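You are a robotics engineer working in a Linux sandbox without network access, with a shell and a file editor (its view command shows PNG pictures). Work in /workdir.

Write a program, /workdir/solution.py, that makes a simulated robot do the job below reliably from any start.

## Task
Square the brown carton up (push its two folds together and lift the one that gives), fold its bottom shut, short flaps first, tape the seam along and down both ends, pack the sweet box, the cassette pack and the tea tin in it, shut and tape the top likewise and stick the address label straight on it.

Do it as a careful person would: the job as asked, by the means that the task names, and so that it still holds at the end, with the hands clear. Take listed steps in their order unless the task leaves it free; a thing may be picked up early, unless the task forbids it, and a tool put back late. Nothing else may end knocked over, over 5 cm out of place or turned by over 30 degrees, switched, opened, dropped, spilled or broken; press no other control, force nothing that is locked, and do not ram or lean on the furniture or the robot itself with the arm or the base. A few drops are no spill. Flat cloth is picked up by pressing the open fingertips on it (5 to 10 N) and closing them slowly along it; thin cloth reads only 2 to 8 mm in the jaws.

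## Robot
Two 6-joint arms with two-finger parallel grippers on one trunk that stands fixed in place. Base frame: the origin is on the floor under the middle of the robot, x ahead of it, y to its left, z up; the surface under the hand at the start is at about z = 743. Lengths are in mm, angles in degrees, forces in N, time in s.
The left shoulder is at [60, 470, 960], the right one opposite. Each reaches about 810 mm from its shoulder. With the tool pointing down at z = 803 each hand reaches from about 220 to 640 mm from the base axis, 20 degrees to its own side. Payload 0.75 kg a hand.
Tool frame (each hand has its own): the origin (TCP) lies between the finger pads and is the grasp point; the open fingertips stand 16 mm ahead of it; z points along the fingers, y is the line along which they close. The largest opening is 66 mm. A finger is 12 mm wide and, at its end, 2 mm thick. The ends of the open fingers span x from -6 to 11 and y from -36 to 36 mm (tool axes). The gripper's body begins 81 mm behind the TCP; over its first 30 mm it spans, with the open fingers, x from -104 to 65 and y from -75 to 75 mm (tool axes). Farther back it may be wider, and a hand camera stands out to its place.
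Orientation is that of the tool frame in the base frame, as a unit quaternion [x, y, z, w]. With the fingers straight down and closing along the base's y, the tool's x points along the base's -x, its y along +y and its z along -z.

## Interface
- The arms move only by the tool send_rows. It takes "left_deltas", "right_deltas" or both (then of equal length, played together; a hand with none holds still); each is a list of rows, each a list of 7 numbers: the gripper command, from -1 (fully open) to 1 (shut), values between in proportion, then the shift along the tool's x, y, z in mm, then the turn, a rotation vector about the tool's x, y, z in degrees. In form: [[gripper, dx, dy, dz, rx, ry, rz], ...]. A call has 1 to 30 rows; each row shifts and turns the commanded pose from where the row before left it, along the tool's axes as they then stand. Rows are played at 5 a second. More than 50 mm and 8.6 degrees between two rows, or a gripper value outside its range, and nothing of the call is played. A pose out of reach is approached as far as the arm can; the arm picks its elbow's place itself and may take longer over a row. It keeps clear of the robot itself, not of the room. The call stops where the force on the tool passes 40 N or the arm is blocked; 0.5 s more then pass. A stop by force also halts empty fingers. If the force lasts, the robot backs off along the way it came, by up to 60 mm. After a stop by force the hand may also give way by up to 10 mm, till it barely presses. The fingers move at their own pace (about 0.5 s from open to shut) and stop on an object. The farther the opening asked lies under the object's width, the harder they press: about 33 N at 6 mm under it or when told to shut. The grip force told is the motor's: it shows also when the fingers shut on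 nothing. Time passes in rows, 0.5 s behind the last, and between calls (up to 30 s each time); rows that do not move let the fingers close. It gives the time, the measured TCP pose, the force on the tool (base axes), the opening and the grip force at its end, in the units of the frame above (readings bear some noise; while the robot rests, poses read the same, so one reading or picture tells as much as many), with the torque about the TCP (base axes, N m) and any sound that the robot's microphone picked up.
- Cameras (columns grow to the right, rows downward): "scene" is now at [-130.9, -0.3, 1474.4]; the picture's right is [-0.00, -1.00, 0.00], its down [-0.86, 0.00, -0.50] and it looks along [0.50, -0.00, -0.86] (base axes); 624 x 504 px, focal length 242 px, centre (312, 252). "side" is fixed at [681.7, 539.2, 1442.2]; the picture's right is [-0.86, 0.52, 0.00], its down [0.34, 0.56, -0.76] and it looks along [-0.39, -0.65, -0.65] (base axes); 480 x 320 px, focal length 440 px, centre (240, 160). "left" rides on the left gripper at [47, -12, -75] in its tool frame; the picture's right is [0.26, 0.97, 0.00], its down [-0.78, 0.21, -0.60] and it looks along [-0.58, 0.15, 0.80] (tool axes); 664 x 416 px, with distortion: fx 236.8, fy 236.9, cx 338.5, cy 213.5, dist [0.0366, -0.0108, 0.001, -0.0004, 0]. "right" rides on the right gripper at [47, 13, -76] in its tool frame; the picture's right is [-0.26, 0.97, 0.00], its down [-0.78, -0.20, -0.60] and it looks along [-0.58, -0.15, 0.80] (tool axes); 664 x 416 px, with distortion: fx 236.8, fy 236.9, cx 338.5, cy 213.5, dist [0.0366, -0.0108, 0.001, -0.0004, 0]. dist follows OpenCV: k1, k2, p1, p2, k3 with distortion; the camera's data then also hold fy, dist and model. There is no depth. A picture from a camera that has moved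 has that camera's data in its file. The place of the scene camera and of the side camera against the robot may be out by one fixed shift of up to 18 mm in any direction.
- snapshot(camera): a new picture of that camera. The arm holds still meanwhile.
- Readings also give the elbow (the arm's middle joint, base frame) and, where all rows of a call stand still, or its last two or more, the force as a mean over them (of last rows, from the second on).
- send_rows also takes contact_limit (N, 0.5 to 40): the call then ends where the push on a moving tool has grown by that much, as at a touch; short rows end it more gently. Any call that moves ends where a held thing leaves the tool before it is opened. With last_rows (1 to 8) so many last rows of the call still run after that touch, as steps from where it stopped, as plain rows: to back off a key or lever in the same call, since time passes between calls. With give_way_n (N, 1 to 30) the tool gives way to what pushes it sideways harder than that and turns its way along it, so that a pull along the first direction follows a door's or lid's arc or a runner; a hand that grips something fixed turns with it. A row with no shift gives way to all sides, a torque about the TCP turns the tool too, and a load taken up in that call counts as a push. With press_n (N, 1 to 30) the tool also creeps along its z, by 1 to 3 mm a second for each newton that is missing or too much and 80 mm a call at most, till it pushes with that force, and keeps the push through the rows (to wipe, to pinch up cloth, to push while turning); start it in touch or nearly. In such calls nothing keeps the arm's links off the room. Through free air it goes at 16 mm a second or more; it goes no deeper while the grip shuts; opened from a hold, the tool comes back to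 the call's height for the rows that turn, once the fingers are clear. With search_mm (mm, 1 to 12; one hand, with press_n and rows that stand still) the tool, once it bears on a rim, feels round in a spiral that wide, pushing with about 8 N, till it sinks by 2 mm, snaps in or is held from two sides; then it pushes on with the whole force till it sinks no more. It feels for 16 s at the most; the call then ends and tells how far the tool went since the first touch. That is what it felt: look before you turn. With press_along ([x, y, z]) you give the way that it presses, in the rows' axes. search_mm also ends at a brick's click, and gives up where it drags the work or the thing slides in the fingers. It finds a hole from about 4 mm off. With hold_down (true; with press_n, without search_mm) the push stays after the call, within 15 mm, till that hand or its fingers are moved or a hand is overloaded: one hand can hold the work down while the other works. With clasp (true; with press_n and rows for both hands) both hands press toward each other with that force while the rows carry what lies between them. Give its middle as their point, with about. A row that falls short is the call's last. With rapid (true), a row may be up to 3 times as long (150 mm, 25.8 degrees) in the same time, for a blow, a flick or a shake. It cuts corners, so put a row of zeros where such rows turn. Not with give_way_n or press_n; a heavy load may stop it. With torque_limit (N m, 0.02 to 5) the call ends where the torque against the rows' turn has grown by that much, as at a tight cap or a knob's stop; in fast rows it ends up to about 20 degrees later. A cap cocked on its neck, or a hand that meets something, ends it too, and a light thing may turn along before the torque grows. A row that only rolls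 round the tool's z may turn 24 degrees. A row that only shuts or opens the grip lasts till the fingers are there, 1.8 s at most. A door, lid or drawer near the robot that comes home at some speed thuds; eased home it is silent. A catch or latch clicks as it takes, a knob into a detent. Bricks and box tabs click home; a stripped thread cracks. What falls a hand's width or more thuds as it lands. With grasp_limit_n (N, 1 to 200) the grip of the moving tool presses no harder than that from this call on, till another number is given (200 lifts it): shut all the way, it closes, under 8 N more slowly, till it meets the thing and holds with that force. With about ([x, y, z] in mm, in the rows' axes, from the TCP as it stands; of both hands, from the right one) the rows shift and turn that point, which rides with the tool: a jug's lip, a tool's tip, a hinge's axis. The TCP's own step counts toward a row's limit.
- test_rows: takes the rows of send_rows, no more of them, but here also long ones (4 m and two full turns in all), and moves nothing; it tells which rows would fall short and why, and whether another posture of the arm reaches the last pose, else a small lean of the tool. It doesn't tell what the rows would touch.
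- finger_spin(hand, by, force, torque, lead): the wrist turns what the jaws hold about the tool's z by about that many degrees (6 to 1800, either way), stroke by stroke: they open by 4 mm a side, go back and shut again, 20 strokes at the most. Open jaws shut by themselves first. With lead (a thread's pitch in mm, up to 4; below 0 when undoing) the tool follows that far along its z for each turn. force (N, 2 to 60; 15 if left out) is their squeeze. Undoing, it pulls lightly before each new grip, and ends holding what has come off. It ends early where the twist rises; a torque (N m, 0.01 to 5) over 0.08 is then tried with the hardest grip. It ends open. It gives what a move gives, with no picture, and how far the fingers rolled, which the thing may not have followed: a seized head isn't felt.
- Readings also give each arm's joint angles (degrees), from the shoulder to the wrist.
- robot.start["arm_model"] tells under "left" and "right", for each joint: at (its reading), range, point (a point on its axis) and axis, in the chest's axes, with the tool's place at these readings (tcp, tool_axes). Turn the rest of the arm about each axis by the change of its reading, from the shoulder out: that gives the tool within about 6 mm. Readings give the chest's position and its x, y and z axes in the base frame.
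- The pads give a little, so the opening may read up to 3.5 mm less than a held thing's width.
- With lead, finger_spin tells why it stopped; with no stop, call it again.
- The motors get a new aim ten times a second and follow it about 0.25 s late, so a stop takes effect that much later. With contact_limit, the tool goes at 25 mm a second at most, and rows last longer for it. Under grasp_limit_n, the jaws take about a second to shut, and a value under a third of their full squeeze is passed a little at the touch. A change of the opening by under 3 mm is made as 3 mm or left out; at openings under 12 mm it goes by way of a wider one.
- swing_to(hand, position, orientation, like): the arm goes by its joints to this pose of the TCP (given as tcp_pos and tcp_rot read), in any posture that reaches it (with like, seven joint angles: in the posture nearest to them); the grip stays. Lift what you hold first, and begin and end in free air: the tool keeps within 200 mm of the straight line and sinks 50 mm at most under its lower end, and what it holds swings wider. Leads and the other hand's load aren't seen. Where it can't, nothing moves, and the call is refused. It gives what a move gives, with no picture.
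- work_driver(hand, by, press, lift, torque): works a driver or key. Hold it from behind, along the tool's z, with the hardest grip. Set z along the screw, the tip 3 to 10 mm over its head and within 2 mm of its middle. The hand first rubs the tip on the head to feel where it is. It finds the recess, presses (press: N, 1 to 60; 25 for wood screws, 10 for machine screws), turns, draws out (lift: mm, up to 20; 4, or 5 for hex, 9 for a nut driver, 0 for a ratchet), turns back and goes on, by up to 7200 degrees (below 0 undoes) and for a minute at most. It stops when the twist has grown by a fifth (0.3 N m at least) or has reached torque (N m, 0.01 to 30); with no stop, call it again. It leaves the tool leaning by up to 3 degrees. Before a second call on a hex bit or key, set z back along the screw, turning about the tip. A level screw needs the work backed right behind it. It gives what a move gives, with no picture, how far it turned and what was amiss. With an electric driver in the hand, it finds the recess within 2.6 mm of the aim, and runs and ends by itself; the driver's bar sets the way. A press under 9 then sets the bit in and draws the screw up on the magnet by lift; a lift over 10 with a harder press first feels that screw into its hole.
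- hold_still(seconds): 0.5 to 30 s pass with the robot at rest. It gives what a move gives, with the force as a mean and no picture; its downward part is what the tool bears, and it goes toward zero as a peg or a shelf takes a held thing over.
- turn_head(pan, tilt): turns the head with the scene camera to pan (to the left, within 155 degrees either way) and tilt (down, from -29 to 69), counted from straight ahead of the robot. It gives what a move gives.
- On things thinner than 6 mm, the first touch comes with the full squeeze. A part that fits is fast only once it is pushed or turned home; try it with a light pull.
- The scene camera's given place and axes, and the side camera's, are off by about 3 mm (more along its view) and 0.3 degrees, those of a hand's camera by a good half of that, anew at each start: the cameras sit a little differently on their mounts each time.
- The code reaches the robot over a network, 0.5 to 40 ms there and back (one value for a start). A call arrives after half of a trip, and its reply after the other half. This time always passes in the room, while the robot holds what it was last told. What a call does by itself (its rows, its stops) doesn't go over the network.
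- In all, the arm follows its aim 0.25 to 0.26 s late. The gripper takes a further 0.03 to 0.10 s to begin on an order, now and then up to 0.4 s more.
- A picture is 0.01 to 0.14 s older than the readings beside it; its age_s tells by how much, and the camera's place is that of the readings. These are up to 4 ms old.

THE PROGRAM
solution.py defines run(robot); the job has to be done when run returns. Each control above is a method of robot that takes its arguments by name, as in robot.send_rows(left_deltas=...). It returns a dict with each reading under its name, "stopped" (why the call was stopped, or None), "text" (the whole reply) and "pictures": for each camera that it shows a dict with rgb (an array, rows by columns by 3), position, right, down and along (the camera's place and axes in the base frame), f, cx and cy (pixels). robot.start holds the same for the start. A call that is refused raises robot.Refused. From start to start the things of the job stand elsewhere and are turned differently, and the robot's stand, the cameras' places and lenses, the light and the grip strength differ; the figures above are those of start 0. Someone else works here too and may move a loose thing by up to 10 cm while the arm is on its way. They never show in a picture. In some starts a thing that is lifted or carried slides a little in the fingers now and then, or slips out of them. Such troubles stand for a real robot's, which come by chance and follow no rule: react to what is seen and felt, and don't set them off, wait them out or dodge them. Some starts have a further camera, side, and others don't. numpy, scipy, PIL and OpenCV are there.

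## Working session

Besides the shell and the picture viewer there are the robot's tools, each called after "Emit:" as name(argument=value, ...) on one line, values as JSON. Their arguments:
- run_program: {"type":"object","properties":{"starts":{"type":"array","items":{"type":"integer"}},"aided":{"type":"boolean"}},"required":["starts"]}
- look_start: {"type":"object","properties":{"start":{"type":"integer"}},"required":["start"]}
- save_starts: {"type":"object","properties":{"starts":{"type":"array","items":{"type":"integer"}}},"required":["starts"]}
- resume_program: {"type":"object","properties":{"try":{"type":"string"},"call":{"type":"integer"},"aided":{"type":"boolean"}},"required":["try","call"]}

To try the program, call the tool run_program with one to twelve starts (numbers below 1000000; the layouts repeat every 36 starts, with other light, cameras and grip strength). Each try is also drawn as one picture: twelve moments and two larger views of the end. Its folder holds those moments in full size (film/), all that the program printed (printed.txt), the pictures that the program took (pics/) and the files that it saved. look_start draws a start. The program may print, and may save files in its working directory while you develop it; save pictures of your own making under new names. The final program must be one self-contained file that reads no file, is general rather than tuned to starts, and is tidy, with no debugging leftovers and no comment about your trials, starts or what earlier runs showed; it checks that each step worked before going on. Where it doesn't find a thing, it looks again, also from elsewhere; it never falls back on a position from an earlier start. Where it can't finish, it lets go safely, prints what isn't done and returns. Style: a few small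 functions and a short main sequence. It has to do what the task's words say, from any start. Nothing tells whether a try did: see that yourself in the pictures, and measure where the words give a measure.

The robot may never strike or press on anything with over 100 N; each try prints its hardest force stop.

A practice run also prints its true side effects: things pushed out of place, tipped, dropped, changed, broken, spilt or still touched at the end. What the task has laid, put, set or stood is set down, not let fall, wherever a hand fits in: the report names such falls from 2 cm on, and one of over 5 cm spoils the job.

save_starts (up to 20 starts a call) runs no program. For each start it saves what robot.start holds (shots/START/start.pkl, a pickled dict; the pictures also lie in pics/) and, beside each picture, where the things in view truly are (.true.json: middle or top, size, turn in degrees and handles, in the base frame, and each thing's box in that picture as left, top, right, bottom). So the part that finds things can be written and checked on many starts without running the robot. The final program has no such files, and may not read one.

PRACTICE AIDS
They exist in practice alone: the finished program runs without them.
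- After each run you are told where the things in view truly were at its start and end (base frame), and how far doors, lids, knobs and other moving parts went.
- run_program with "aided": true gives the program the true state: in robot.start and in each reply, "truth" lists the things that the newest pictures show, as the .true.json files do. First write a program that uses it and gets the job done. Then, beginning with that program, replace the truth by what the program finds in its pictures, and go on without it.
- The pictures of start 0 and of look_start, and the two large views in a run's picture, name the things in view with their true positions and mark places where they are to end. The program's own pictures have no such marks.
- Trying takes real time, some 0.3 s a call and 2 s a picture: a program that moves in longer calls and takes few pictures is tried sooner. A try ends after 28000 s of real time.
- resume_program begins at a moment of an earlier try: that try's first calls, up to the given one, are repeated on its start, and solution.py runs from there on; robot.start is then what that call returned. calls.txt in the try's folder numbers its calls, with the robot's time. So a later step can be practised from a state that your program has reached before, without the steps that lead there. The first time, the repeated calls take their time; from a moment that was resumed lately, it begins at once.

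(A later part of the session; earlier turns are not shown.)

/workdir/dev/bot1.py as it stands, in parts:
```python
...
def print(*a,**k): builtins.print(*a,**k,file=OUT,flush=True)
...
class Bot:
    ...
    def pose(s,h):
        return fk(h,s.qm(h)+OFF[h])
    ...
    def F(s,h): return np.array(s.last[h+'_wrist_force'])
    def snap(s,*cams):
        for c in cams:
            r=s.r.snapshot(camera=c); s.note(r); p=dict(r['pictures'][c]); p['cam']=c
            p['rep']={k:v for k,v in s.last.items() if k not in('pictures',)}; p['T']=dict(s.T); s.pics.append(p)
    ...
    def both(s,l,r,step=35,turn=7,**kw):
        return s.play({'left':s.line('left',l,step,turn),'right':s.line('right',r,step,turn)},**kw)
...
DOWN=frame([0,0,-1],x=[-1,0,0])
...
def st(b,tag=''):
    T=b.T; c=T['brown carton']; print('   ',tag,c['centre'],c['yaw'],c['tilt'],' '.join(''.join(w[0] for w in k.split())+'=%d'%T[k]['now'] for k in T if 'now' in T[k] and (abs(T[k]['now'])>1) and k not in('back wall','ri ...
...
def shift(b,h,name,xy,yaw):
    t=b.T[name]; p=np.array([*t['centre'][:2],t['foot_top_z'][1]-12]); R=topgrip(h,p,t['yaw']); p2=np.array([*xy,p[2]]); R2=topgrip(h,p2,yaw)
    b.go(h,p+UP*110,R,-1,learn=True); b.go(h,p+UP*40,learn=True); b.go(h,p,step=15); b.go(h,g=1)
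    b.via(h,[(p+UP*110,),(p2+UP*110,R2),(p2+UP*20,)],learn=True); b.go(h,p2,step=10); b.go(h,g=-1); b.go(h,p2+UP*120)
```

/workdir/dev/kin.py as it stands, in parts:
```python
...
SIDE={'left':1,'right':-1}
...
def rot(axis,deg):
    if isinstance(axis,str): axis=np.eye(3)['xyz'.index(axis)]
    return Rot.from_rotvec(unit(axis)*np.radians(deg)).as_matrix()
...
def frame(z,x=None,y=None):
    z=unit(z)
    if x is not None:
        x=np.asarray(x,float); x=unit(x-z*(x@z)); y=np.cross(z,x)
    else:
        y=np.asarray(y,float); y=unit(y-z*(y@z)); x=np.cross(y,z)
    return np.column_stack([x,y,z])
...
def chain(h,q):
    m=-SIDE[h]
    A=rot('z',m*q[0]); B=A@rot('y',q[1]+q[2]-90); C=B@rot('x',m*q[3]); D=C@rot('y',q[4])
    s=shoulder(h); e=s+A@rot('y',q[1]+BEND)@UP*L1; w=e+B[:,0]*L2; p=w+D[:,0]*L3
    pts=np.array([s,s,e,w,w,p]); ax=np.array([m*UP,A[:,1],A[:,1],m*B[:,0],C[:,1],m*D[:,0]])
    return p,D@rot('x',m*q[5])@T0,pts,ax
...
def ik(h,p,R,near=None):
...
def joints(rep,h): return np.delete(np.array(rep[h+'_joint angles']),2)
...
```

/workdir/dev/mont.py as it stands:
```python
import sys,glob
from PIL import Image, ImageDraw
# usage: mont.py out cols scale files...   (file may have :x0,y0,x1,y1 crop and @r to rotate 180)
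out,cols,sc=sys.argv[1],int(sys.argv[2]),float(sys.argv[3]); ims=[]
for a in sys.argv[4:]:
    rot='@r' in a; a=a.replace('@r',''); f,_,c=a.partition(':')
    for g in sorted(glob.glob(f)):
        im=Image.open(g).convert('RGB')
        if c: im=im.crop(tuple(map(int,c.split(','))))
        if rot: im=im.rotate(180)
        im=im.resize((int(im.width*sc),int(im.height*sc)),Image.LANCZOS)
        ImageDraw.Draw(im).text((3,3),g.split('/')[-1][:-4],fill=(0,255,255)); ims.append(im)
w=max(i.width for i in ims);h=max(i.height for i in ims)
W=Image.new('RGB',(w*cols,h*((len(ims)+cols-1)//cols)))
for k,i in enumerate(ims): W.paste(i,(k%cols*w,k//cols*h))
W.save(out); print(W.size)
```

View /workdir/v/a.png

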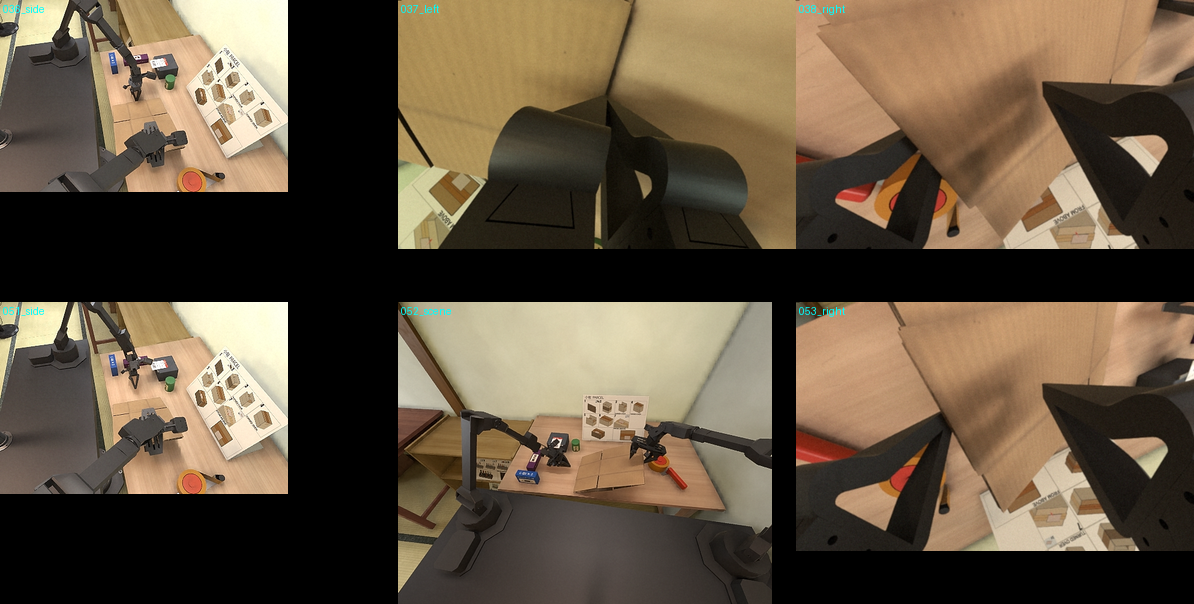

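```bash
cd /workdir && cat >> dev/bot1.py <<'E'
sind=lambda a:np.sin(np.radians(a)); cosd=lambda a:np.cos(np.radians(a))
E
cat > dev/e_thr.py <<'E'
def main(b):
    b.quiet=True
    b.both([([330,300,950],DOWN)],[([330,-350,950],DOWN)],learn=True)
    b.snap('scene'); T=b.T; st(b)
    shift(b,'left','sweet box',[440,420],0); shift(b,'left','cassette pack',[300,400],90)
    z=T['sweet box']['foot_top_z'][0]
    def fr():
        global u,v,w,f
        c=np.array([*T['brown carton']['centre'][:2],z]); C=rot('z',T['brown carton']['yaw'])
        u,v,w=C.T; f=lambda *a:c+C@a
    def tl(p,t): R=frame(sind(t)*u-cosd(t)*w,x=-v); return p-R@[2,0,16],R,1
    def tr(p,t,g): R=frame(-sind(t)*u-cosd(t)*w,x=-v); return p-R@[2,-33 if g<0 else 2,16],R,g
    for lt,rt,g in[(27,18,-1),(45,18,-1),(15,18,-1),(45,5,1),(27,20,1),(45,40,1)]:
        fr(); print('=====',lt,rt,g)
        b.both([tl(f(-123,0,60),lt),tl(f(-123,0,25),lt)],[tr(f(274,0,60),rt,g),tr(f(274,0,25),rt,g)],learn=True)
        for pre in(8,13,18,23):
            fr()
            b.both([tl(f(-123,0,3),lt)],[tr(f(274,0,3),rt,g)],step=8)
            b.both([tl(f(-113+pre*.6,0,3),lt)],[tr(f(260-pre,0,5),rt,g)],step=8)
            o=[b.F('left').round(),b.F('right').round()]
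            for zz in(14,20,26):
                if b.both([tl(f(-113+pre*.6,0,3),lt)],[tr(f(260-pre,0,zz),rt,g)],step=8): break
                o.append((T['left wall']['now'],T['brown carton']['centre'][2]-745))
                if T['left wall']['now']>4: break
            print(pre,*o,b.F('left').round(),b.F('right').round()); ok=T['left wall']['now']>4
            b.both([tl(f(-115,0,3),lt),tl(f(-123,0,3),lt)],[tr(f(262,0,5),rt,g),tr(f(274,0,5),rt,g)],step=8); st(b)
            if ok: break
E
./mk dev/e_thr.py
```

```text
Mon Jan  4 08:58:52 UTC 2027
```

Emit:
run_program(starts=[11], aided=true)

```text
start 11: the program ran to its end; ended at 199 s after 166 calls; force stops 4, the hardest at 42 N; side effects: pc sweet is still touched; picture: runs/012_start11/film.png
truly, at the start (base frame, mm): brown carton middle [380.0, 9.0, 745.0], turned -91.0 degrees; sweet box middle [442.0, 231.0, 761.0], turned -141.0 degrees; brown carton inside top [333.0, 9.0, 821.0], turned -91.0 degrees; cassette pack middle [306.0, 297.0, 778.0], turned -71.0 degrees; tea tin middle [585.0, 190.0, 778.0], turned 13.0 degrees; address label middle [552.0, 307.0, 818.0], turned -89.0 degrees; brown carton front bottom flap middle [289.0, 10.0, 745.0], turned to 0.0 degrees (shut 90.0, open 0.0); label feeder middle [590.0, 308.0, 780.0], turned -89.0 degrees; brown carton left bottom flap middle [293.0, 45.0, 751.0], turned to 0.0 degrees (shut 90.0, open 0.0); brown carton back bottom flap middle [287.0, -140.0, 754.0], turned to 0.0 degrees (shut 90.0, open 0.0); brown carton left wall middle [381.0, 44.0, 751.0], turned to 2.0 degrees (shut 90.0, open 0.0); brown carton back wall middle [378.0, -141.0, 754.0], turned to 178.0 degrees (shut 90.0, open 0.0);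 brown carton left top flap middle [468.0, 43.0, 751.0], turned to 0.0 degrees (shut 90.0, open 0.0); brown carton front top flap middle [472.0, 8.0, 745.0], turned to 0.0 degrees (shut 90.0, open 0.0); brown carton back top flap middle [470.0, -142.0, 754.0], turned to 0.0 degrees (shut 90.0, open 0.0)
truly, at the end (base frame, mm): brown carton middle [357.0, 145.0, 745.0], turned -89.0 degrees; sweet box middle [302.0, 297.0, 770.0], turned -153.0 degrees; brown carton inside top [310.0, 145.0, 821.0], turned -89.0 degrees; cassette pack middle [272.0, 372.0, 778.0], turned -62.0 degrees; tea tin middle [585.0, 190.0, 778.0], turned 13.0 degrees; address label middle [552.0, 307.0, 818.0], turned -89.0 degrees; brown carton left wall middle [357.0, 180.0, 751.0], turned to 2.0 degrees (shut 90.0, open 0.0); brown carton left top flap middle [444.0, 182.0, 751.0], turned to 0.3 degrees (shut 90.0, open 0.0); brown carton right wall middle [359.0, -40.0, 747.0], turned to 2.0 degrees (shut 90.0, open 0.0); brown carton left bottom flap middle [269.0, 179.0, 751.0], turned to 0.4 degrees (shut 90.0, open 0.0); brown carton front top flap middle [448.0, 146.0, 745.0], turned to -0.0 degrees (shut 90.0, open 0.0); brown carton back wall middle [359.0, -5.0, 754.0], turned to 178.0 degrees (shut 90.0, open 0.0); brown carton front bottom flap middle [266.0, 144.0, 745.0], turned to 0.0 degrees (shut 90.0, open 0.0); brown carton back top flap middle [450.0, -3.0, 753.0], turned to 0.5 degrees (shut 90.0, open 0.0); brown carton back bottom flap middle [268.0, -6.0, 753.0], turned to 0.5 degrees (shut 90.0, open 0.0); red tape gun middle [490.0, -345.0, 772.0], turned 27.0 degrees
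truly, parts that move: brown carton front bottom flap turns from 90 (shut) to 0 (open) degrees: 0 at the start, 0 to 0.1 on the way, 0 at the end; brown carton left bottom flap turns from 90 (shut) to 0 (open) degrees: 0 at the start, 0 to 0.4 on the way, 0.4 at the end; brown carton back bottom flap turns from 90 (shut) to 0 (open) degrees: 0 at the start, 0 to 0.5 on the way, 0.5 at the end; brown carton left wall turns from 90 (shut) to 0 (open) degrees: 2 at the start, 2 to 2 on the way, 2 at the end; brown carton back wall turns from 90 (shut) to 0 (open) degrees: 178 at the start, 178 to 178 on the way, 178 at the end; brown carton left top flap turns from 90 (shut) to 0 (open) degrees: 0 at the start, 0 to 0.3 on the way, 0.3 at the end; brown carton front top flap turns from 90 (shut) to 0 (open) degrees: 0 at the start, 0 to 0 on the way, -0 at the end; brown carton back top flap turns from 90 (shut) to 0 (open) degrees: 0 at the start, 0 to 0.5 on the way, 0.5 at the end
```

```bash
cd /workdir && ./last 3 0.6 1
```

```text
runs/012_start11
 [380.0, 9.0, 745.0] -91.0 0 lw=2
l 22.9 [305. 300. 908.] e [0. 0. 0.] F [-1. 1. -1.] w 0.0 stopped in row 5 (left hand): the held thing left the tool; the commanded pose is now the measured one
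===== 27 18 -1
8 [-5. 10. 6.] [ -5. -13. 11.] (2.0, 1.0) (2.0, 3.0) (2.0, 5.0) [-5. 10. 7.] [-0. -7. -4.]
 [381.0, 12.0, 745.0] -91.0 0 lw=2
13 [-5. 13. 7.] [ -7. -16. 8.] (2.0, 0.0) (2.0, 2.0) (2.0, 4.0) [-6. 14. 8.] [ -0. -10. -3.]
 [381.0, 16.0, 745.0] -91.0 0 lw=2
18 [-6. 16. 11.] [ -9. -25. 12.] (2.0, 0.0) (2.0, 2.0) (2.0, 4.0) [-7. 17. 12.] [ -1. -16. -4.]
 [383.0, 20.0, 745.0] -92.0 0 lw=2
23 [-8. 20. 13.] [-10. -29. 15.] (2.0, 0.0) (2.0, 1.0) (2.0, 3.0) [-7. 20. 13.] [ -2. -20. -4.]
 [383.0, 26.0, 745.0] -93.0 0 lw=2
===== 45 18 -1
8 [-7. 14. 33.] [-3. -9. 1.] (2.0, 2.0) (2.0, 4.0) (2.0, 5.0) [-6. 13. 33.] [ 0. -3. -4.]
 [380.0, 28.0, 745.0] -91.0 0 lw=2
13 [ 0. 10. 28.] [-3. -6. 0.] (2.0, 2.0) (2.0, 3.0) (2.0, 5.0) [ 0. 9. 27.] [ 0. -3. -5.]
 [373.0, 35.0, 745.0] -90.0 0 lw=2
18 [-4. 13. 26.] [-3. -3. 2.] (2.0, 1.0) (2.0, 3.0) (2.0, 5.0) [-3. 11. 26.] [ 0. -1. -4.]
 [374.0, 51.0, 745.0] -89.0 0 lw=2
23 [-1. 2. 19.] [-4. -4. 1.] (2.0, 2.0) (2.0, 3.0) (2.0, 5.0) [ 0. 2. 20.] [-0. -1. -4.]
 [370.0, 71.0, 745.0] -89.0 0 lw=2
===== 15 18 -1
8 [-5. 8. 3.] [-3. -9. 3.] (2.0, 1.0) (2.0, 3.0) (2.0, 5.0) [-6. 9. 5.] [-0. -6. -4.]
 [370.0, 75.0, 745.0] -89.0 0 lw=2
13 [-5. 13. 5.] [ -5. -16. 5.] (2.0, 1.0) (2.0, 3.0) (2.0, 5.0) [-5. 12. 5.] [ 3. -8. -3.]
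 [369.0, 79.0, 745.0] -88.0 0 lw=2
18 [-6. 16. 7.] [ -7. -22. 7.] (2.0, 0.0) (2.0, 2.0) (2.0, 4.0) [-5. 17. 9.] [ -0. -14. -4.]
 [368.0, 83.0, 745.0] -88.0 0 lw=2
23 [-7. 20. 13.] [ -9. -28. 11.] (2.0, 0.0) (2.0, 1.0) (2.0, 3.0) [-8. 20. 13.] [ -0. -19. -4.]
 [367.0, 88.0, 745.0] -89.0 0 lw=2
===== 45 5 1
l 118.2 [375. 208. 785.] e [0. 0. 0.] F [ 1. -0. 8.] w 0.0 stopped in row 3 (left hand): the force on the tool passed its limit at 41 N (the readings are from after the stop); the commanded pose is now the measured one
r 118.2 [ 373. -189. 763.] e [0. 0. 0.] F [ 1. -1. -1.] w 0.0 stopped in row 3 (left hand): the force on the tool passed its limit at 41 N (the readings are from after the stop); the commanded pose is now the measured one
l 119.8 [379. 200. 784.] e [0. 0. 0.] F [-0. -0. 8.] w 0.0 stopped in row 4 (left hand): the force on the tool passed its limit at 40 N (the readings are from after the stop); the commanded pose is now the measured one
r 119.8 [ 380. -174. 771.] e [0. 0. 0.] F [-0. -0. -0.] w 0.0 stopped in row 4 (left hand): the force on the tool passed its limit at 40 N (the readings are from after the stop); the commanded pose is now the measured one
l 121.6 [380. 200. 784.] e [0. 0. 0.] F [-0. -0. 7.] w 0.0 stopped in row 4 (left hand): the force on the tool passed its limit at 40 N (the readings are from after the stop); the commanded pose is now the measured one
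r 121.6 [ 376. -174. 771.] e [0. 0. 0.] F [-0. -1. -0.] w 0.0 stopped in row 4 (left hand): the force on the tool passed its limit at 40 N (the readings are from after the stop); the commanded pose is now the measured one
8 [-0. -0. 8.] [-0. -0. -0.] [-0. -0. 7.] [-0. -1. -0.]
 [368.0, 88.0, 745.0] -87.0 0 lw=2
13 [-2. 4. 36.] [-2. -8. 4.] (2.0, 1.0) (2.0, 3.0) (2.0, 5.0) [-2. 4. 35.] [ 1. -4. -3.]
 [368.0, 90.0, 745.0] -87.0 0 lw=2
18 [-1. 4. 34.] [-1. -9. 0.] (2.0, 1.0) (2.0, 3.0) (2.0, 5.0) [ 0. 4. 33.] [ 1. -4. -3.]
 [364.0, 97.0, 745.0] -86.0 0 lw=2
l 138.7 [375. 214. 785.] e [0. 0. 0.] F [ 0. -2. 4.] w 0.0 stopped in row 3 (left hand): the force on the tool passed its limit at 42 N (the readings are from after the stop); the commanded pose is now the measured one
r 138.7 [ 387. -176. 766.] e [0. 0. 0.] F [ 3. 2. -1.] w 0.0 stopped in row 3 (left hand): the force on the tool passed its limit at 42 N (the readings are from after the stop); the commanded pose is now the measured one
23 [ 0. -2. 4.] [ 3. 2. -1.] (2.0, 0.0) (2.0, 0.0) (2.0, 0.0) [ 5. 1. 31.] [ 1. 0. -3.]
 [364.0, 99.0, 745.0] -86.0 0 lw=2
===== 27 20 1
8 [-4. 6. 8.] [-6. -9. 4.] (2.0, 1.0) (2.0, 3.0) (2.0, 5.0) [-4. 6. 10.] [-0. -2. -4.]
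 [364.0, 101.0, 745.0] -86.0 0 lw=2
13 [-7. 12. 8.] [ -5. -15. 8.] (2.0, 0.0) (2.0, 2.0) (2.0, 4.0) [-6. 11. 8.] [ 1. -9. -4.]
 [365.0, 104.0, 745.0] -86.0 0 lw=2
18 [-7. 16. 13.] [ -7. -22. 11.] (2.0, 0.0) (2.0, 2.0) (2.0, 4.0) [-9. 16. 14.] [ -0. -13. -3.]
 [366.0, 108.0, 745.0] -86.0 0 lw=2
23 [-8. 20. 16.] [ -7. -26. 10.] (2.0, 0.0) (2.0, 2.0) (2.0, 3.0) [-9. 20. 16.] [ -0. -18. -4.]
 [365.0, 113.0, 745.0] -86.0 0 lw=2
===== 45 40 1
8 [ 2. 1. 27.] [-4. -8. 9.] (2.0, 0.0) (2.0, 0.0) (2.0, 0.0) [ 2. 0. 27.] [ 3. 2. -5.]
 [365.0, 119.0, 745.0] -87.0 0 lw=2
13 [-2. -1. 29.] [ -5. -14. 12.] (2.0, 1.0) (2.0, 3.0) (2.0, 5.0) [-2. -4. 28.] [ 3. 1. -5.]
 [361.0, 125.0, 745.0] -88.0 0 lw=2
18 [ 1. 1. 24.] [-4. -5. 3.] (2.0, 1.0) (2.0, 3.0) (2.0, 5.0) [ 1. 0. 26.] [ 4. 2. -5.]
 [360.0, 131.0, 745.0] -88.0 0 lw=2
23 [ 3. 6. 34.] [ -4. -12. 8.] (2.0, 1.0) (2.0, 3.0) (2.0, 4.0) [ 0. 7. 29.] [ 5. -1. -3.]
 [357.0, 145.0, 745.0] -89.0 0 lw=2
(1122, 302)
```

```bash
cd /workdir && ls runs/009_start11/pics runs/010_start11/pics && python3 dev/mont.py v/a.png 2 3 runs/009_start11/pics/031_left.png:250,0,480,180 runs/010_start11/pics/*3[0-9]_left.png:250,0,480,180 runs/010_start11/pics/04*_left.png:250,0,480,180 runs/010_start11/pics/04*_right.png:150,60,380,240; python3 - <<'E'
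import json
for t in json.load(open('/workdir/shots/11/pics/000_scene.true.json')):
    if 'carton' in t['name']: print(t)
E
```

```text
runs/009_start11/pics:
000_left.json
000_left.png
000_right.json
000_right.png
000_scene.json
000_scene.png
000_side.json
000_side.png
002_scene.json
002_scene.png
030_side.json
030_side.png
031_left.json
031_left.png
032_right.json
032_right.png
041_side.json
041_side.png
042_left.json
042_left.png
043_right.json
043_right.png

runs/010_start11/pics:
000_left.json
000_left.png
000_right.json
000_right.png
000_scene.json
000_scene.png
000_side.json
000_side.png
002_scene.json
002_scene.png
036_side.json
036_side.png
037_left.json
037_left.png
038_right.json
038_right.png
047_side.json
047_side.png
048_left.json
048_left.png
049_right.json
049_right.png
(1380, 1080)Traceback (most recent call last):
  File "<stdin>", line 3, in <module>
TypeError: string indices must be integers, not 'str'
```

View /workdir/v/a.png

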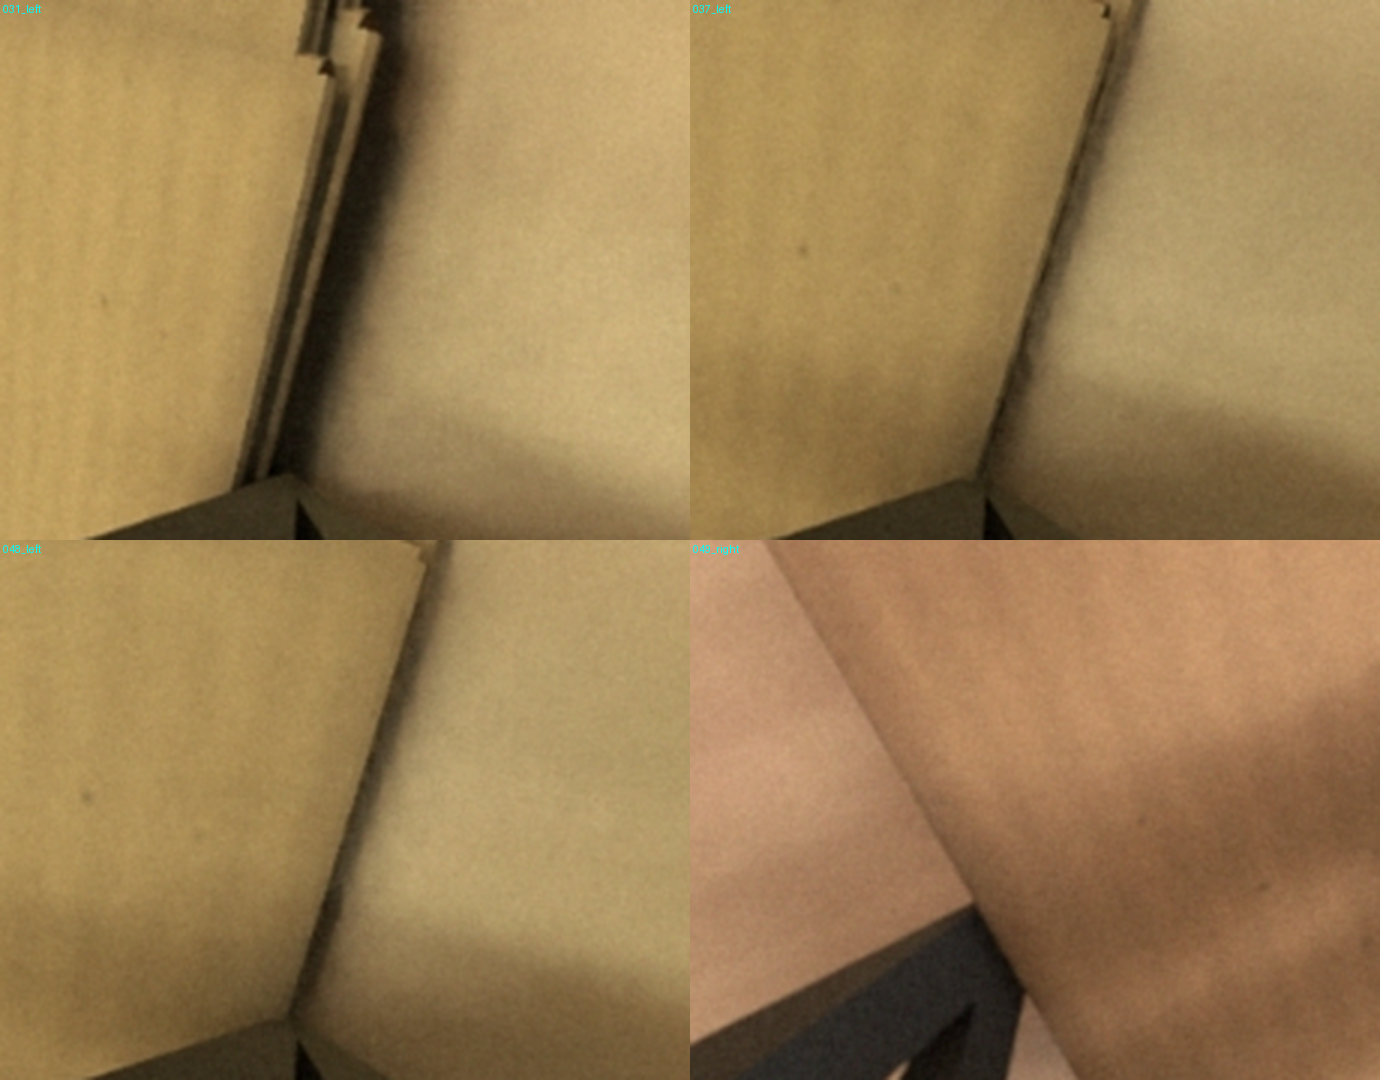

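```bash
cd /workdir && cut -c1-110 runs/010_start11/calls.txt | sed -n 17,28p; cat > dev/e_thr.py <<'E'
def main(b):
    b.quiet=True
    b.snap('scene'); T=b.T; st(b)
    z=743
    def fr():
        global u,v,w,f
        c=np.array([*T['brown carton']['centre'][:2],z]); C=rot('z',T['brown carton']['yaw'])
        u,v,w=C.T; f=lambda *a:c+C@a
    def tl(p,t): R=frame(sind(t)*u-cosd(t)*w,x=-v); return p-R@[2,0,16],R,1
    def tr(p,t,g): R=frame(-sind(t)*u-cosd(t)*w,x=-v); return p-R@[2,-33 if g<0 else 2,16],R,g
    def tipz(h,y=0): p,R=b.pose(h); return round((p+R@[2,y,16])[2]-z,1)
    for lt,rt,g,zr,pre in[(40,40,1,9,13),(40,40,1,9,20),(40,5,1,5,13),(40,5,1,5,20),(40,18,-1,4,20),(40,40,1,11,20),(40,40,1,7,20),(30,40,1,9,20)]:
        fr(); print('=====',lt,rt,g,zr,pre)
        b.both([tl(f(-123,0,60),lt),tl(f(-123,0,25),lt)],[tr(f(274,0,60),rt,g),tr(f(274,0,25),rt,g)],learn=True)
        b.both([tl(f(-123,0,3),lt)],[tr(f(274,0,zr),rt,g)],step=8)
        b.both([tl(f(-113+pre*.8,0,3),lt)],[tr(f(260-pre*.9,0,zr),rt,g)],step=8)
        o=[tipz('left'),tipz('right',-33 if g<0 else 2),b.F('left').round(),b.F('right').round()]
        for zz in(8,14,20):
            if b.both([tl(f(-113+pre*.8,0,3),lt)],[tr(f(260-pre*.9,0,zr+zz),rt,g)],step=8): break
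            o.append((T['left wall']['now'],T['brown carton']['centre'][2]-745))
            if T['left wall']['now']>4: break
        print(*o,b.F('left').round(),b.F('right').round())
        b.snap('left','right')
        b.both([tl(f(-115,0,3),lt),tl(f(-123,0,3),lt)],[tr(f(262,0,zr),rt,g),tr(f(274,0,zr),rt,g)],step=8); st(b)
E
./mk dev/e_thr.py
```

```text
17 24.6 s send_rows
18 25.9 s send_rows
19 29.9 s send_rows
20 30.6 s send_rows
21 31.4 s send_rows
22 32.2 s send_rows
23 33.0 s send_rows
24 33.7 s send_rows
25 34.5 s send_rows
26 35.2 s send_rows
27 35.9 s send_rows
28 36.7 s send_rows
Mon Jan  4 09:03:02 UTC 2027
```

Emit:
resume_program(try="010_start11", call=18, aided=true)

```text
start 11: the program ran to its end; ended at 96 s after 73 calls; force stops 0; side effects: carton is still touched; carton left is still touched; picture: runs/013_start11/film.png
truly, at the start (base frame, mm): brown carton middle [380.0, 9.0, 745.0], turned -91.0 degrees; sweet box middle [442.0, 231.0, 761.0], turned -141.0 degrees; brown carton inside top [333.0, 9.0, 821.0], turned -91.0 degrees; cassette pack middle [306.0, 297.0, 778.0], turned -71.0 degrees; tea tin middle [585.0, 190.0, 778.0], turned 13.0 degrees; address label middle [552.0, 307.0, 818.0], turned -89.0 degrees; brown carton front bottom flap middle [289.0, 10.0, 745.0], turned to 0.0 degrees (shut 90.0, open 0.0); label feeder middle [590.0, 308.0, 780.0], turned -89.0 degrees; brown carton left bottom flap middle [293.0, 45.0, 751.0], turned to 0.0 degrees (shut 90.0, open 0.0); brown carton back bottom flap middle [287.0, -140.0, 754.0], turned to 0.0 degrees (shut 90.0, open 0.0); brown carton left wall middle [381.0, 44.0, 751.0], turned to 2.0 degrees (shut 90.0, open 0.0); brown carton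 back wall middle [378.0, -141.0, 754.0], turned to 178.0 degrees (shut 90.0, open 0.0); brown carton left top flap middle [468.0, 43.0, 751.0], turned to 0.0 degrees (shut 90.0, open 0.0); brown carton front top flap middle [472.0, 8.0, 745.0], turned to 0.0 degrees (shut 90.0, open 0.0); brown carton back top flap middle [470.0, -142.0, 754.0], turned to 0.0 degrees (shut 90.0, open 0.0)
truly, at the end (base frame, mm): brown carton middle [385.0, 34.0, 745.0], turned -93.0 degrees; sweet box middle [440.0, 418.0, 761.0], turned -180.0 degrees; brown carton inside top [338.0, 36.0, 822.0], turned -93.0 degrees; cassette pack middle [304.0, 401.0, 778.0], turned -90.0 degrees; tea tin middle [585.0, 190.0, 778.0], turned 13.0 degrees; address label middle [552.0, 307.0, 818.0], turned -89.0 degrees; brown carton left wall middle [387.0, 69.0, 752.0], turned to 2.0 degrees (shut 90.0, open 0.0); brown carton right wall middle [377.0, -151.0, 747.0], turned to 2.0 degrees (shut 90.0, open 0.0); brown carton left top flap middle [474.0, 65.0, 751.0], turned to 0.1 degrees (shut 90.0, open 0.0); brown carton left bottom flap middle [299.0, 73.0, 752.0], turned to 0.2 degrees (shut 90.0, open 0.0); brown carton back wall middle [378.0, -116.0, 754.0], turned to 178.0 degrees (shut 90.0, open 0.0); brown carton front top flap middle [476.0, 30.0, 745.0], turned to 0.3 degrees (shut 90.0, open 0.0); brown carton front bottom flap middle [294.0, 38.0, 746.0], turned to 0.2 degrees (shut 90.0, open 0.0); red tape gun middle [490.0, -345.0, 772.0], turned 27.0 degrees; brown carton back top flap middle [469.0, -120.0, 753.0], turned to 0.1 degrees (shut 90.0, open 0.0); brown carton back bottom flap middle [287.0, -112.0, 754.0], turned to 0.4 degrees (shut 90.0, open 0.0)
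truly, parts that move: brown carton front bottom flap turns from 90 (shut) to 0 (open) degrees: 0 at the start, 0 to 0.2 on the way, 0.2 at the end; brown carton left bottom flap turns from 90 (shut) to 0 (open) degrees: 0 at the start, 0 to 0.2 on the way, 0.2 at the end; brown carton back bottom flap turns from 90 (shut) to 0 (open) degrees: 0 at the start, 0 to 0.4 on the way, 0.4 at the end; brown carton left wall turns from 90 (shut) to 0 (open) degrees: 2 at the start, 2 to 2 on the way, 2 at the end; brown carton back wall turns from 90 (shut) to 0 (open) degrees: 178 at the start, 178 to 178 on the way, 178 at the end; brown carton left top flap turns from 90 (shut) to 0 (open) degrees: 0 at the start, 0 to 0.1 on the way, 0.1 at the end; brown carton front top flap turns from 90 (shut) to 0 (open) degrees: 0 at the start, 0 to 0.3 on the way, 0.3 at the end; brown carton back top flap turns from 90 (shut) to 0 (open) degrees: 0 at the start, 0 to 0.3 on the way, 0.1 at the end
```

```bash
cd /workdir && ./last 4 0.6 2 16
```

```text
runs/013_start11
 [380.0, 9.0, 745.0] -91.0 0 lw=2
===== 40 40 1 9 13
3.3 8.1 [-6. 15. 10.] [ -6. -16. 7.] (2.0, 1.0) (2.0, 3.0) (2.0, 5.0) [-7. 15. 11.] [ 3. -12. -5.]
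 [382.0, 10.0, 745.0] -91.0 0 lw=2
===== 40 40 1 9 20
3.1 5.9 [-7. 21. 13.] [ -8. -25. 13.] (2.0, 1.0) (2.0, 3.0) (2.0, 4.0) [-7. 22. 15.] [ 4. -19. -4.]
 [383.0, 13.0, 745.0] -92.0 0 lw=2
===== 40 5 1 5 13
1.1 2.5 [-9. 15. 9.] [ -7. -17. 6.] (2.0, 2.0) (2.0, 4.0) (2.0, 6.0) [-8. 16. 10.] [ -1. -12. -3.]
 [383.0, 15.0, 745.0] -92.0 0 lw=2
===== 40 5 1 5 20
0.8 2.2 [-11. 23. 15.] [ -9. -25. 12.] (2.0, 1.0) (2.0, 3.0) (2.0, 5.0) [-12. 26. 19.] [ -2. -18. -3.]
 [385.0, 16.0, 745.0] -92.0 0 lw=2
===== 40 18 -1 4 20
3.0 2.7 [-8. 21. 13.] [-13. -25. 19.] (2.0, 0.0) (2.0, 1.0) (2.0, 3.0) [-7. 20. 14.] [ -1. -16. -4.]
 [387.0, 18.0, 745.0] -93.0 0 lw=2
===== 40 40 1 11 20
0.8 5.2 [-5. 19. 12.] [ -6. -24. 10.] (2.0, 1.0) (2.0, 3.0) (2.0, 5.0) [-6. 19. 12.] [ 4. -17. -4.]
 [386.0, 20.0, 745.0] -93.0 0 lw=2
===== 40 40 1 7 20
0.7 4.0 [-6. 20. 11.] [ -9. -27. 16.] (2.0, 3.0) (2.0, 4.0) (2.0, 6.0) [-9. 21. 16.] [ 2. -18. -3.]
 [385.0, 23.0, 745.0] -93.0 0 lw=2
===== 30 40 1 9 20
0.9 5.3 [-6. 20. 9.] [ -8. -24. 10.] (2.0, 1.0) (2.0, 3.0) (2.0, 4.0) [-5. 19. 9.] [ 4. -16. -4.]
 [385.0, 34.0, 745.0] -93.0 0 lw=2
(1592, 996)
```

```bash
cd /workdir && python3 - <<'E'
import pickle,numpy as np
L=pickle.load(open('runs/010_start11/log.pkl','rb'))['log']
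for l in L[18:]:
    r=l['rep']; T={t['name']:t for t in r['truth']}
    print(r['t'],r['left_tcp_pos'],r['left_wrist_force'],r['left_torque'],r['right_tcp_pos'],T['brown carton']['centre'],T['brown carton left wall']['now'])
print(T['brown carton left wall']); print(T['brown carton']); print(T['brown carton left top flap'])
E
python3 dev/mont.py v/a.png 2 6 runs/010_start11/pics/037_left.png:290,100,410,200 runs/010_start11/pics/048_left.png:290,100,410,200 $(ls runs/013_start11/pics/*_left.png | sed -n '2p;9p' | sed 's/$/:290,100,410,200/')
```

```text
30.6 [385.8, 138.2, 760.0] [-2.9, 1.7, 2.0] [0.0, 0.12, -0.1] [374.8, -235.3, 768.5] [380.0, 9.0, 745.0] 2.0
31.4 [386.1, 138.1, 758.8] [-9.2, 6.1, 10.1] [-0.01, 0.06, -0.04] [374.8, -235.5, 766.5] [380.0, 9.0, 745.0] 2.0
32.2 [388.8, 135.0, 758.5] [-7.0, 9.1, 12.0] [-0.03, 0.24, -0.06] [378.3, -225.5, 766.4] [380.0, 9.0, 745.0] 2.0
33.0 [389.7, 133.5, 758.6] [-6.2, 6.4, 7.2] [0.02, 0.13, -0.05] [377.1, -220.6, 766.5] [380.0, 11.0, 745.0] 2.0
33.7 [390.0, 132.6, 758.8] [-7.9, 10.3, 11.8] [0.01, 0.13, -0.03] [376.6, -217.5, 766.3] [381.0, 14.0, 745.0] 2.0
34.5 [391.0, 132.3, 758.7] [-6.2, 12.0, 10.8] [0.04, 0.16, -0.1] [377.2, -217.1, 766.1] [381.0, 14.0, 745.0] 2.0
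35.2 [391.7, 132.3, 758.7] [-7.6, 13.3, 11.3] [0.05, 0.1, -0.09] [378.3, -216.5, 766.0] [382.0, 15.0, 745.0] 2.0
35.9 [392.1, 132.3, 758.7] [-7.6, 17.8, 14.5] [0.19, 0.17, -0.19] [378.8, -216.2, 765.7] [382.0, 15.0, 745.0] 2.0
36.7 [393.5, 132.1, 758.7] [-8.1, 22.4, 16.1] [0.08, 0.08, -0.26] [379.7, -215.8, 765.5] [384.0, 15.0, 745.0] 2.0
37.7 [393.8, 132.2, 758.9] [-1.3, 3.3, 6.9] [-0.05, 0.13, -0.19] [379.9, -215.6, 765.5] [384.0, 15.0, 745.0] 2.0
38.6 [397.4, 136.1, 758.9] [0.0, 7.9, 8.2] [-0.05, 0.25, -0.25] [382.7, -210.7, 765.3] [387.0, 19.0, 745.0] 2.0
39.4 [397.5, 136.3, 758.9] [-0.1, 10.4, 9.8] [-0.02, 0.38, -0.38] [380.8, -209.7, 766.1] [387.0, 19.0, 745.0] 2.0
40.1 [397.7, 136.4, 758.9] [-0.8, 9.3, 9.6] [-0.06, 0.28, -0.35] [380.9, -209.4, 773.4] [387.0, 19.0, 746.0] 4.0
40.9 [398.0, 137.2, 759.0] [1.4, 10.4, 9.1] [-0.11, 0.24, -0.35] [382.5, -207.9, 781.8] [387.0, 20.0, 745.0] 8.8
41.6 [398.2, 137.4, 759.0] [0.0, 10.2, 8.3] [-0.18, 0.25, -0.32] [383.4, -206.1, 790.2] [388.0, 20.0, 745.0] 11.9
42.4 [398.3, 137.6, 758.9] [1.1, 10.0, 8.0] [-0.21, 0.24, -0.29] [383.6, -204.3, 798.5] [388.0, 20.0, 745.0] 15.2
43.1 [398.6, 137.6, 758.9] [-0.8, 10.1, 9.0] [0.0, 0.2, -0.19] [383.4, -201.5, 808.1] [388.0, 20.0, 745.0] 19.2
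{'name': 'brown carton left wall', 'centre': [389.0, 60.0, 773.0], 'moves': 'turns', 'axis': [-1.0, 0.03, 0.0], 'pivot': [387.0, -12.0, 796.0], 'now': 19.2, 'shut_open': [90.0, 0.0]}
{'name': 'brown carton', 'centre': [388.0, 20.0, 745.0], 'size': [220.0, 106.0, 4.0], 'yaw': -92.0, 'tilt': 0, 'foot_top_z': [743.0, 746.0]}
{'name': 'brown carton left top flap', 'centre': [477.0, 57.0, 773.0], 'handles': [[506.0, 56.0, 773.0]], 'moves': 'turns', 'axis': [0.03, 0.94, -0.33], 'pivot': [439.0, 58.0, 773.0], 'now': 0.0, 'shut_open': [90.0, 0.0]}
(1440, 1200)
```

View /workdir/v/a.png

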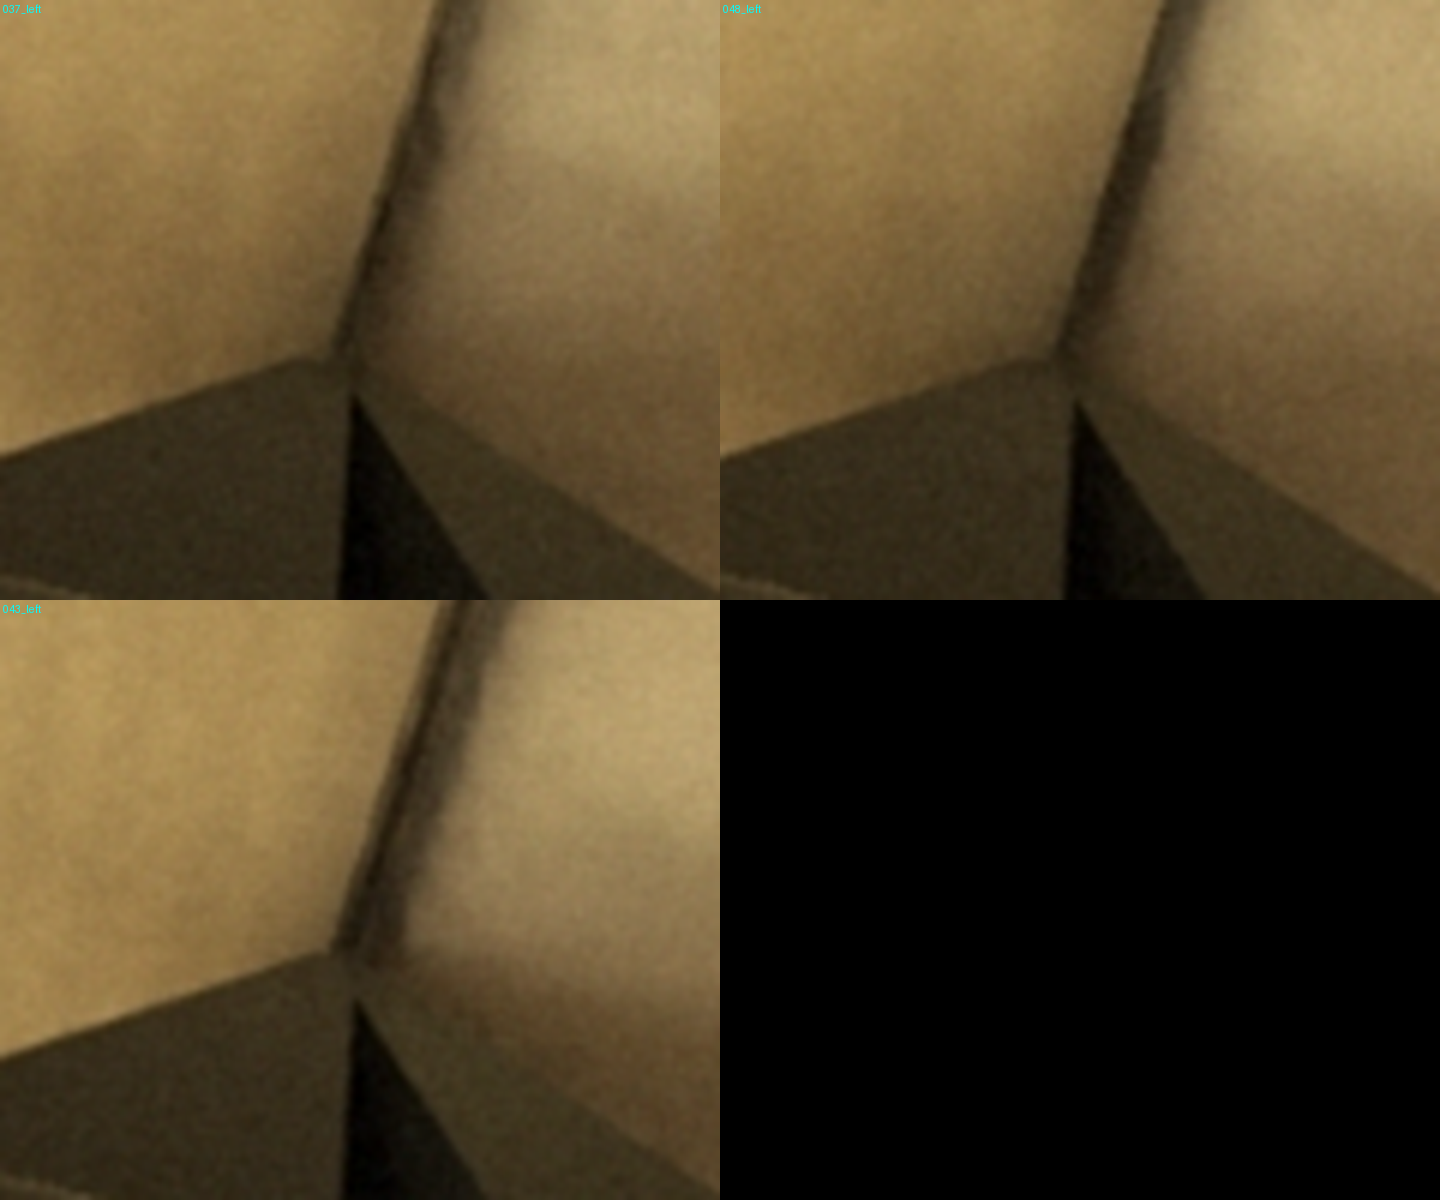

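```bash
cd /workdir && cat > dev/stiff.py <<'E'
exec(open('dev/kin.py').read())
import sys,glob
D=[]
for run in('010','011','012','013'):
  for l in pickle.load(open(f'runs/{run}_start11/log.pkl','rb'))['log']:
    r=l['rep']
    if r['stopped']: continue
    for h in l['hands']:
        q=ik(h,np.array(r[h+'_tcp_pos']),Rot.from_quat(r[h+'_tcp_rot']).as_matrix(),joints(r,h))
        p,R,pts,ax=chain(h,q); F=np.array(r[h+'_wrist_force']); M=np.array(r[h+'_torque'])
        tau=np.cross(ax,(p-pts)/1000)@F+ax@M
        D.append(np.r_[SIDE[h],q-l['qc'][h],tau])
D=np.array(D); np.set_printoptions(precision=3)
for s in(1,-1):
  d=D[D[:,0]==s]
  for j in range(6):
    a=np.polyfit(d[:,7+j],d[:,1+j],1); print(s,j,'deg/Nm',a,'k Nm/rad',round(57.3/a[0],1),'res',np.std(np.polyval(a,d[:,7+j])-d[:,1+j]).round(2),'range',d[:,7+j].min().round(1),d[:,7+j].max().round(1))
E
python3 dev/stiff.py; python3 - <<'E'
import json,glob
o=[]
for s in range(36):
    d=json.load(open(f'/workdir/shots/{s}/pics/000_scene.true.json'))
    L=d if isinstance(d,list) else [v for v in d.values() if isinstance(v,list)][0]
    o.append([t['now'] for t in L if t['name'].endswith('left wall')])
print(o)
E
```

```text
1 0 deg/Nm [ 0.342 -0.174] k Nm/rad 167.6 res 0.3 range -6.0 5.2
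1 1 deg/Nm [ 0.276 -0.343] k Nm/rad 207.4 res 0.91 range -12.5 1.3
1 2 deg/Nm [0.157 0.005] k Nm/rad 365.9 res 0.47 range -9.0 5.7
1 3 deg/Nm [ 1.117 -0.407] k Nm/rad 51.3 res 0.86 range -1.7 2.4
1 4 deg/Nm [0.306 0.066] k Nm/rad 187.6 res 0.34 range -1.3 5.3
1 5 deg/Nm [1.637 0.344] k Nm/rad 35.0 res 0.93 range -0.4 0.8
-1 0 deg/Nm [ 0.387 -0.057] k Nm/rad 147.9 res 0.25 range -7.6 0.6
-1 1 deg/Nm [0.605 0.21 ] k Nm/rad 94.8 res 0.99 range -8.7 4.5
-1 2 deg/Nm [0.203 0.012] k Nm/rad 282.7 res 0.35 range -3.6 7.9
-1 3 deg/Nm [0.781 0.719] k Nm/rad 73.4 res 0.79 range -2.6 0.4
-1 4 deg/Nm [0.212 0.048] k Nm/rad 269.9 res 0.38 range -3.4 3.9
-1 5 deg/Nm [ 2.619 -0.658] k Nm/rad 21.9 res 0.56 range -0.4 0.2
[[2.0], [2.0], [2.0], [2.0], [2.0], [2.0], [2.0], [2.0], [2.0], [2.0], [2.0], [2.0], [2.0], [2.0], [2.0], [2.0], [2.0], [2.0], [2.0], [2.0], [2.0], [2.0], [2.0], [2.0], [2.0], [2.0], [2.0], [2.0], [2.0], [2.0], [2.0], [2.0], [2.0], [2.0], [2.0], [2.0]]
```

```bash
cd /workdir && sed -i "s/for run in.*/for run in('010','011'):/; s/if r\['stopped'\]: continue/if r['stopped']: break/" dev/stiff.py && python3 dev/stiff.py
```

```text
1 0 deg/Nm [ 0.286 -0.102] k Nm/rad 200.3 res 0.17 range -6.0 1.1
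1 1 deg/Nm [ 0.318 -0.082] k Nm/rad 180.1 res 0.72 range -3.6 1.3
1 2 deg/Nm [ 0.318 -0.173] k Nm/rad 180.4 res 0.24 range -1.7 4.4
1 3 deg/Nm [ 1.332 -0.429] k Nm/rad 43.0 res 0.61 range -1.5 0.2
1 4 deg/Nm [0.1   0.231] k Nm/rad 574.3 res 0.34 range -1.2 1.9
1 5 deg/Nm [-0.336  0.24 ] k Nm/rad -170.4 res 0.61 range -0.2 0.1
-1 0 deg/Nm [ 0.396 -0.026] k Nm/rad 144.7 res 0.14 range -7.6 0.3
-1 1 deg/Nm [0.52  0.024] k Nm/rad 110.2 res 0.59 range -8.2 3.0
-1 2 deg/Nm [0.186 0.122] k Nm/rad 308.8 res 0.23 range -1.6 7.3
-1 3 deg/Nm [0.731 1.132] k Nm/rad 78.4 res 0.31 range -2.3 0.2
-1 4 deg/Nm [0.192 0.065] k Nm/rad 297.9 res 0.25 range -0.8 3.5
-1 5 deg/Nm [ 3.587 -0.922] k Nm/rad 16.0 res 0.34 range -0.4 0.2
```

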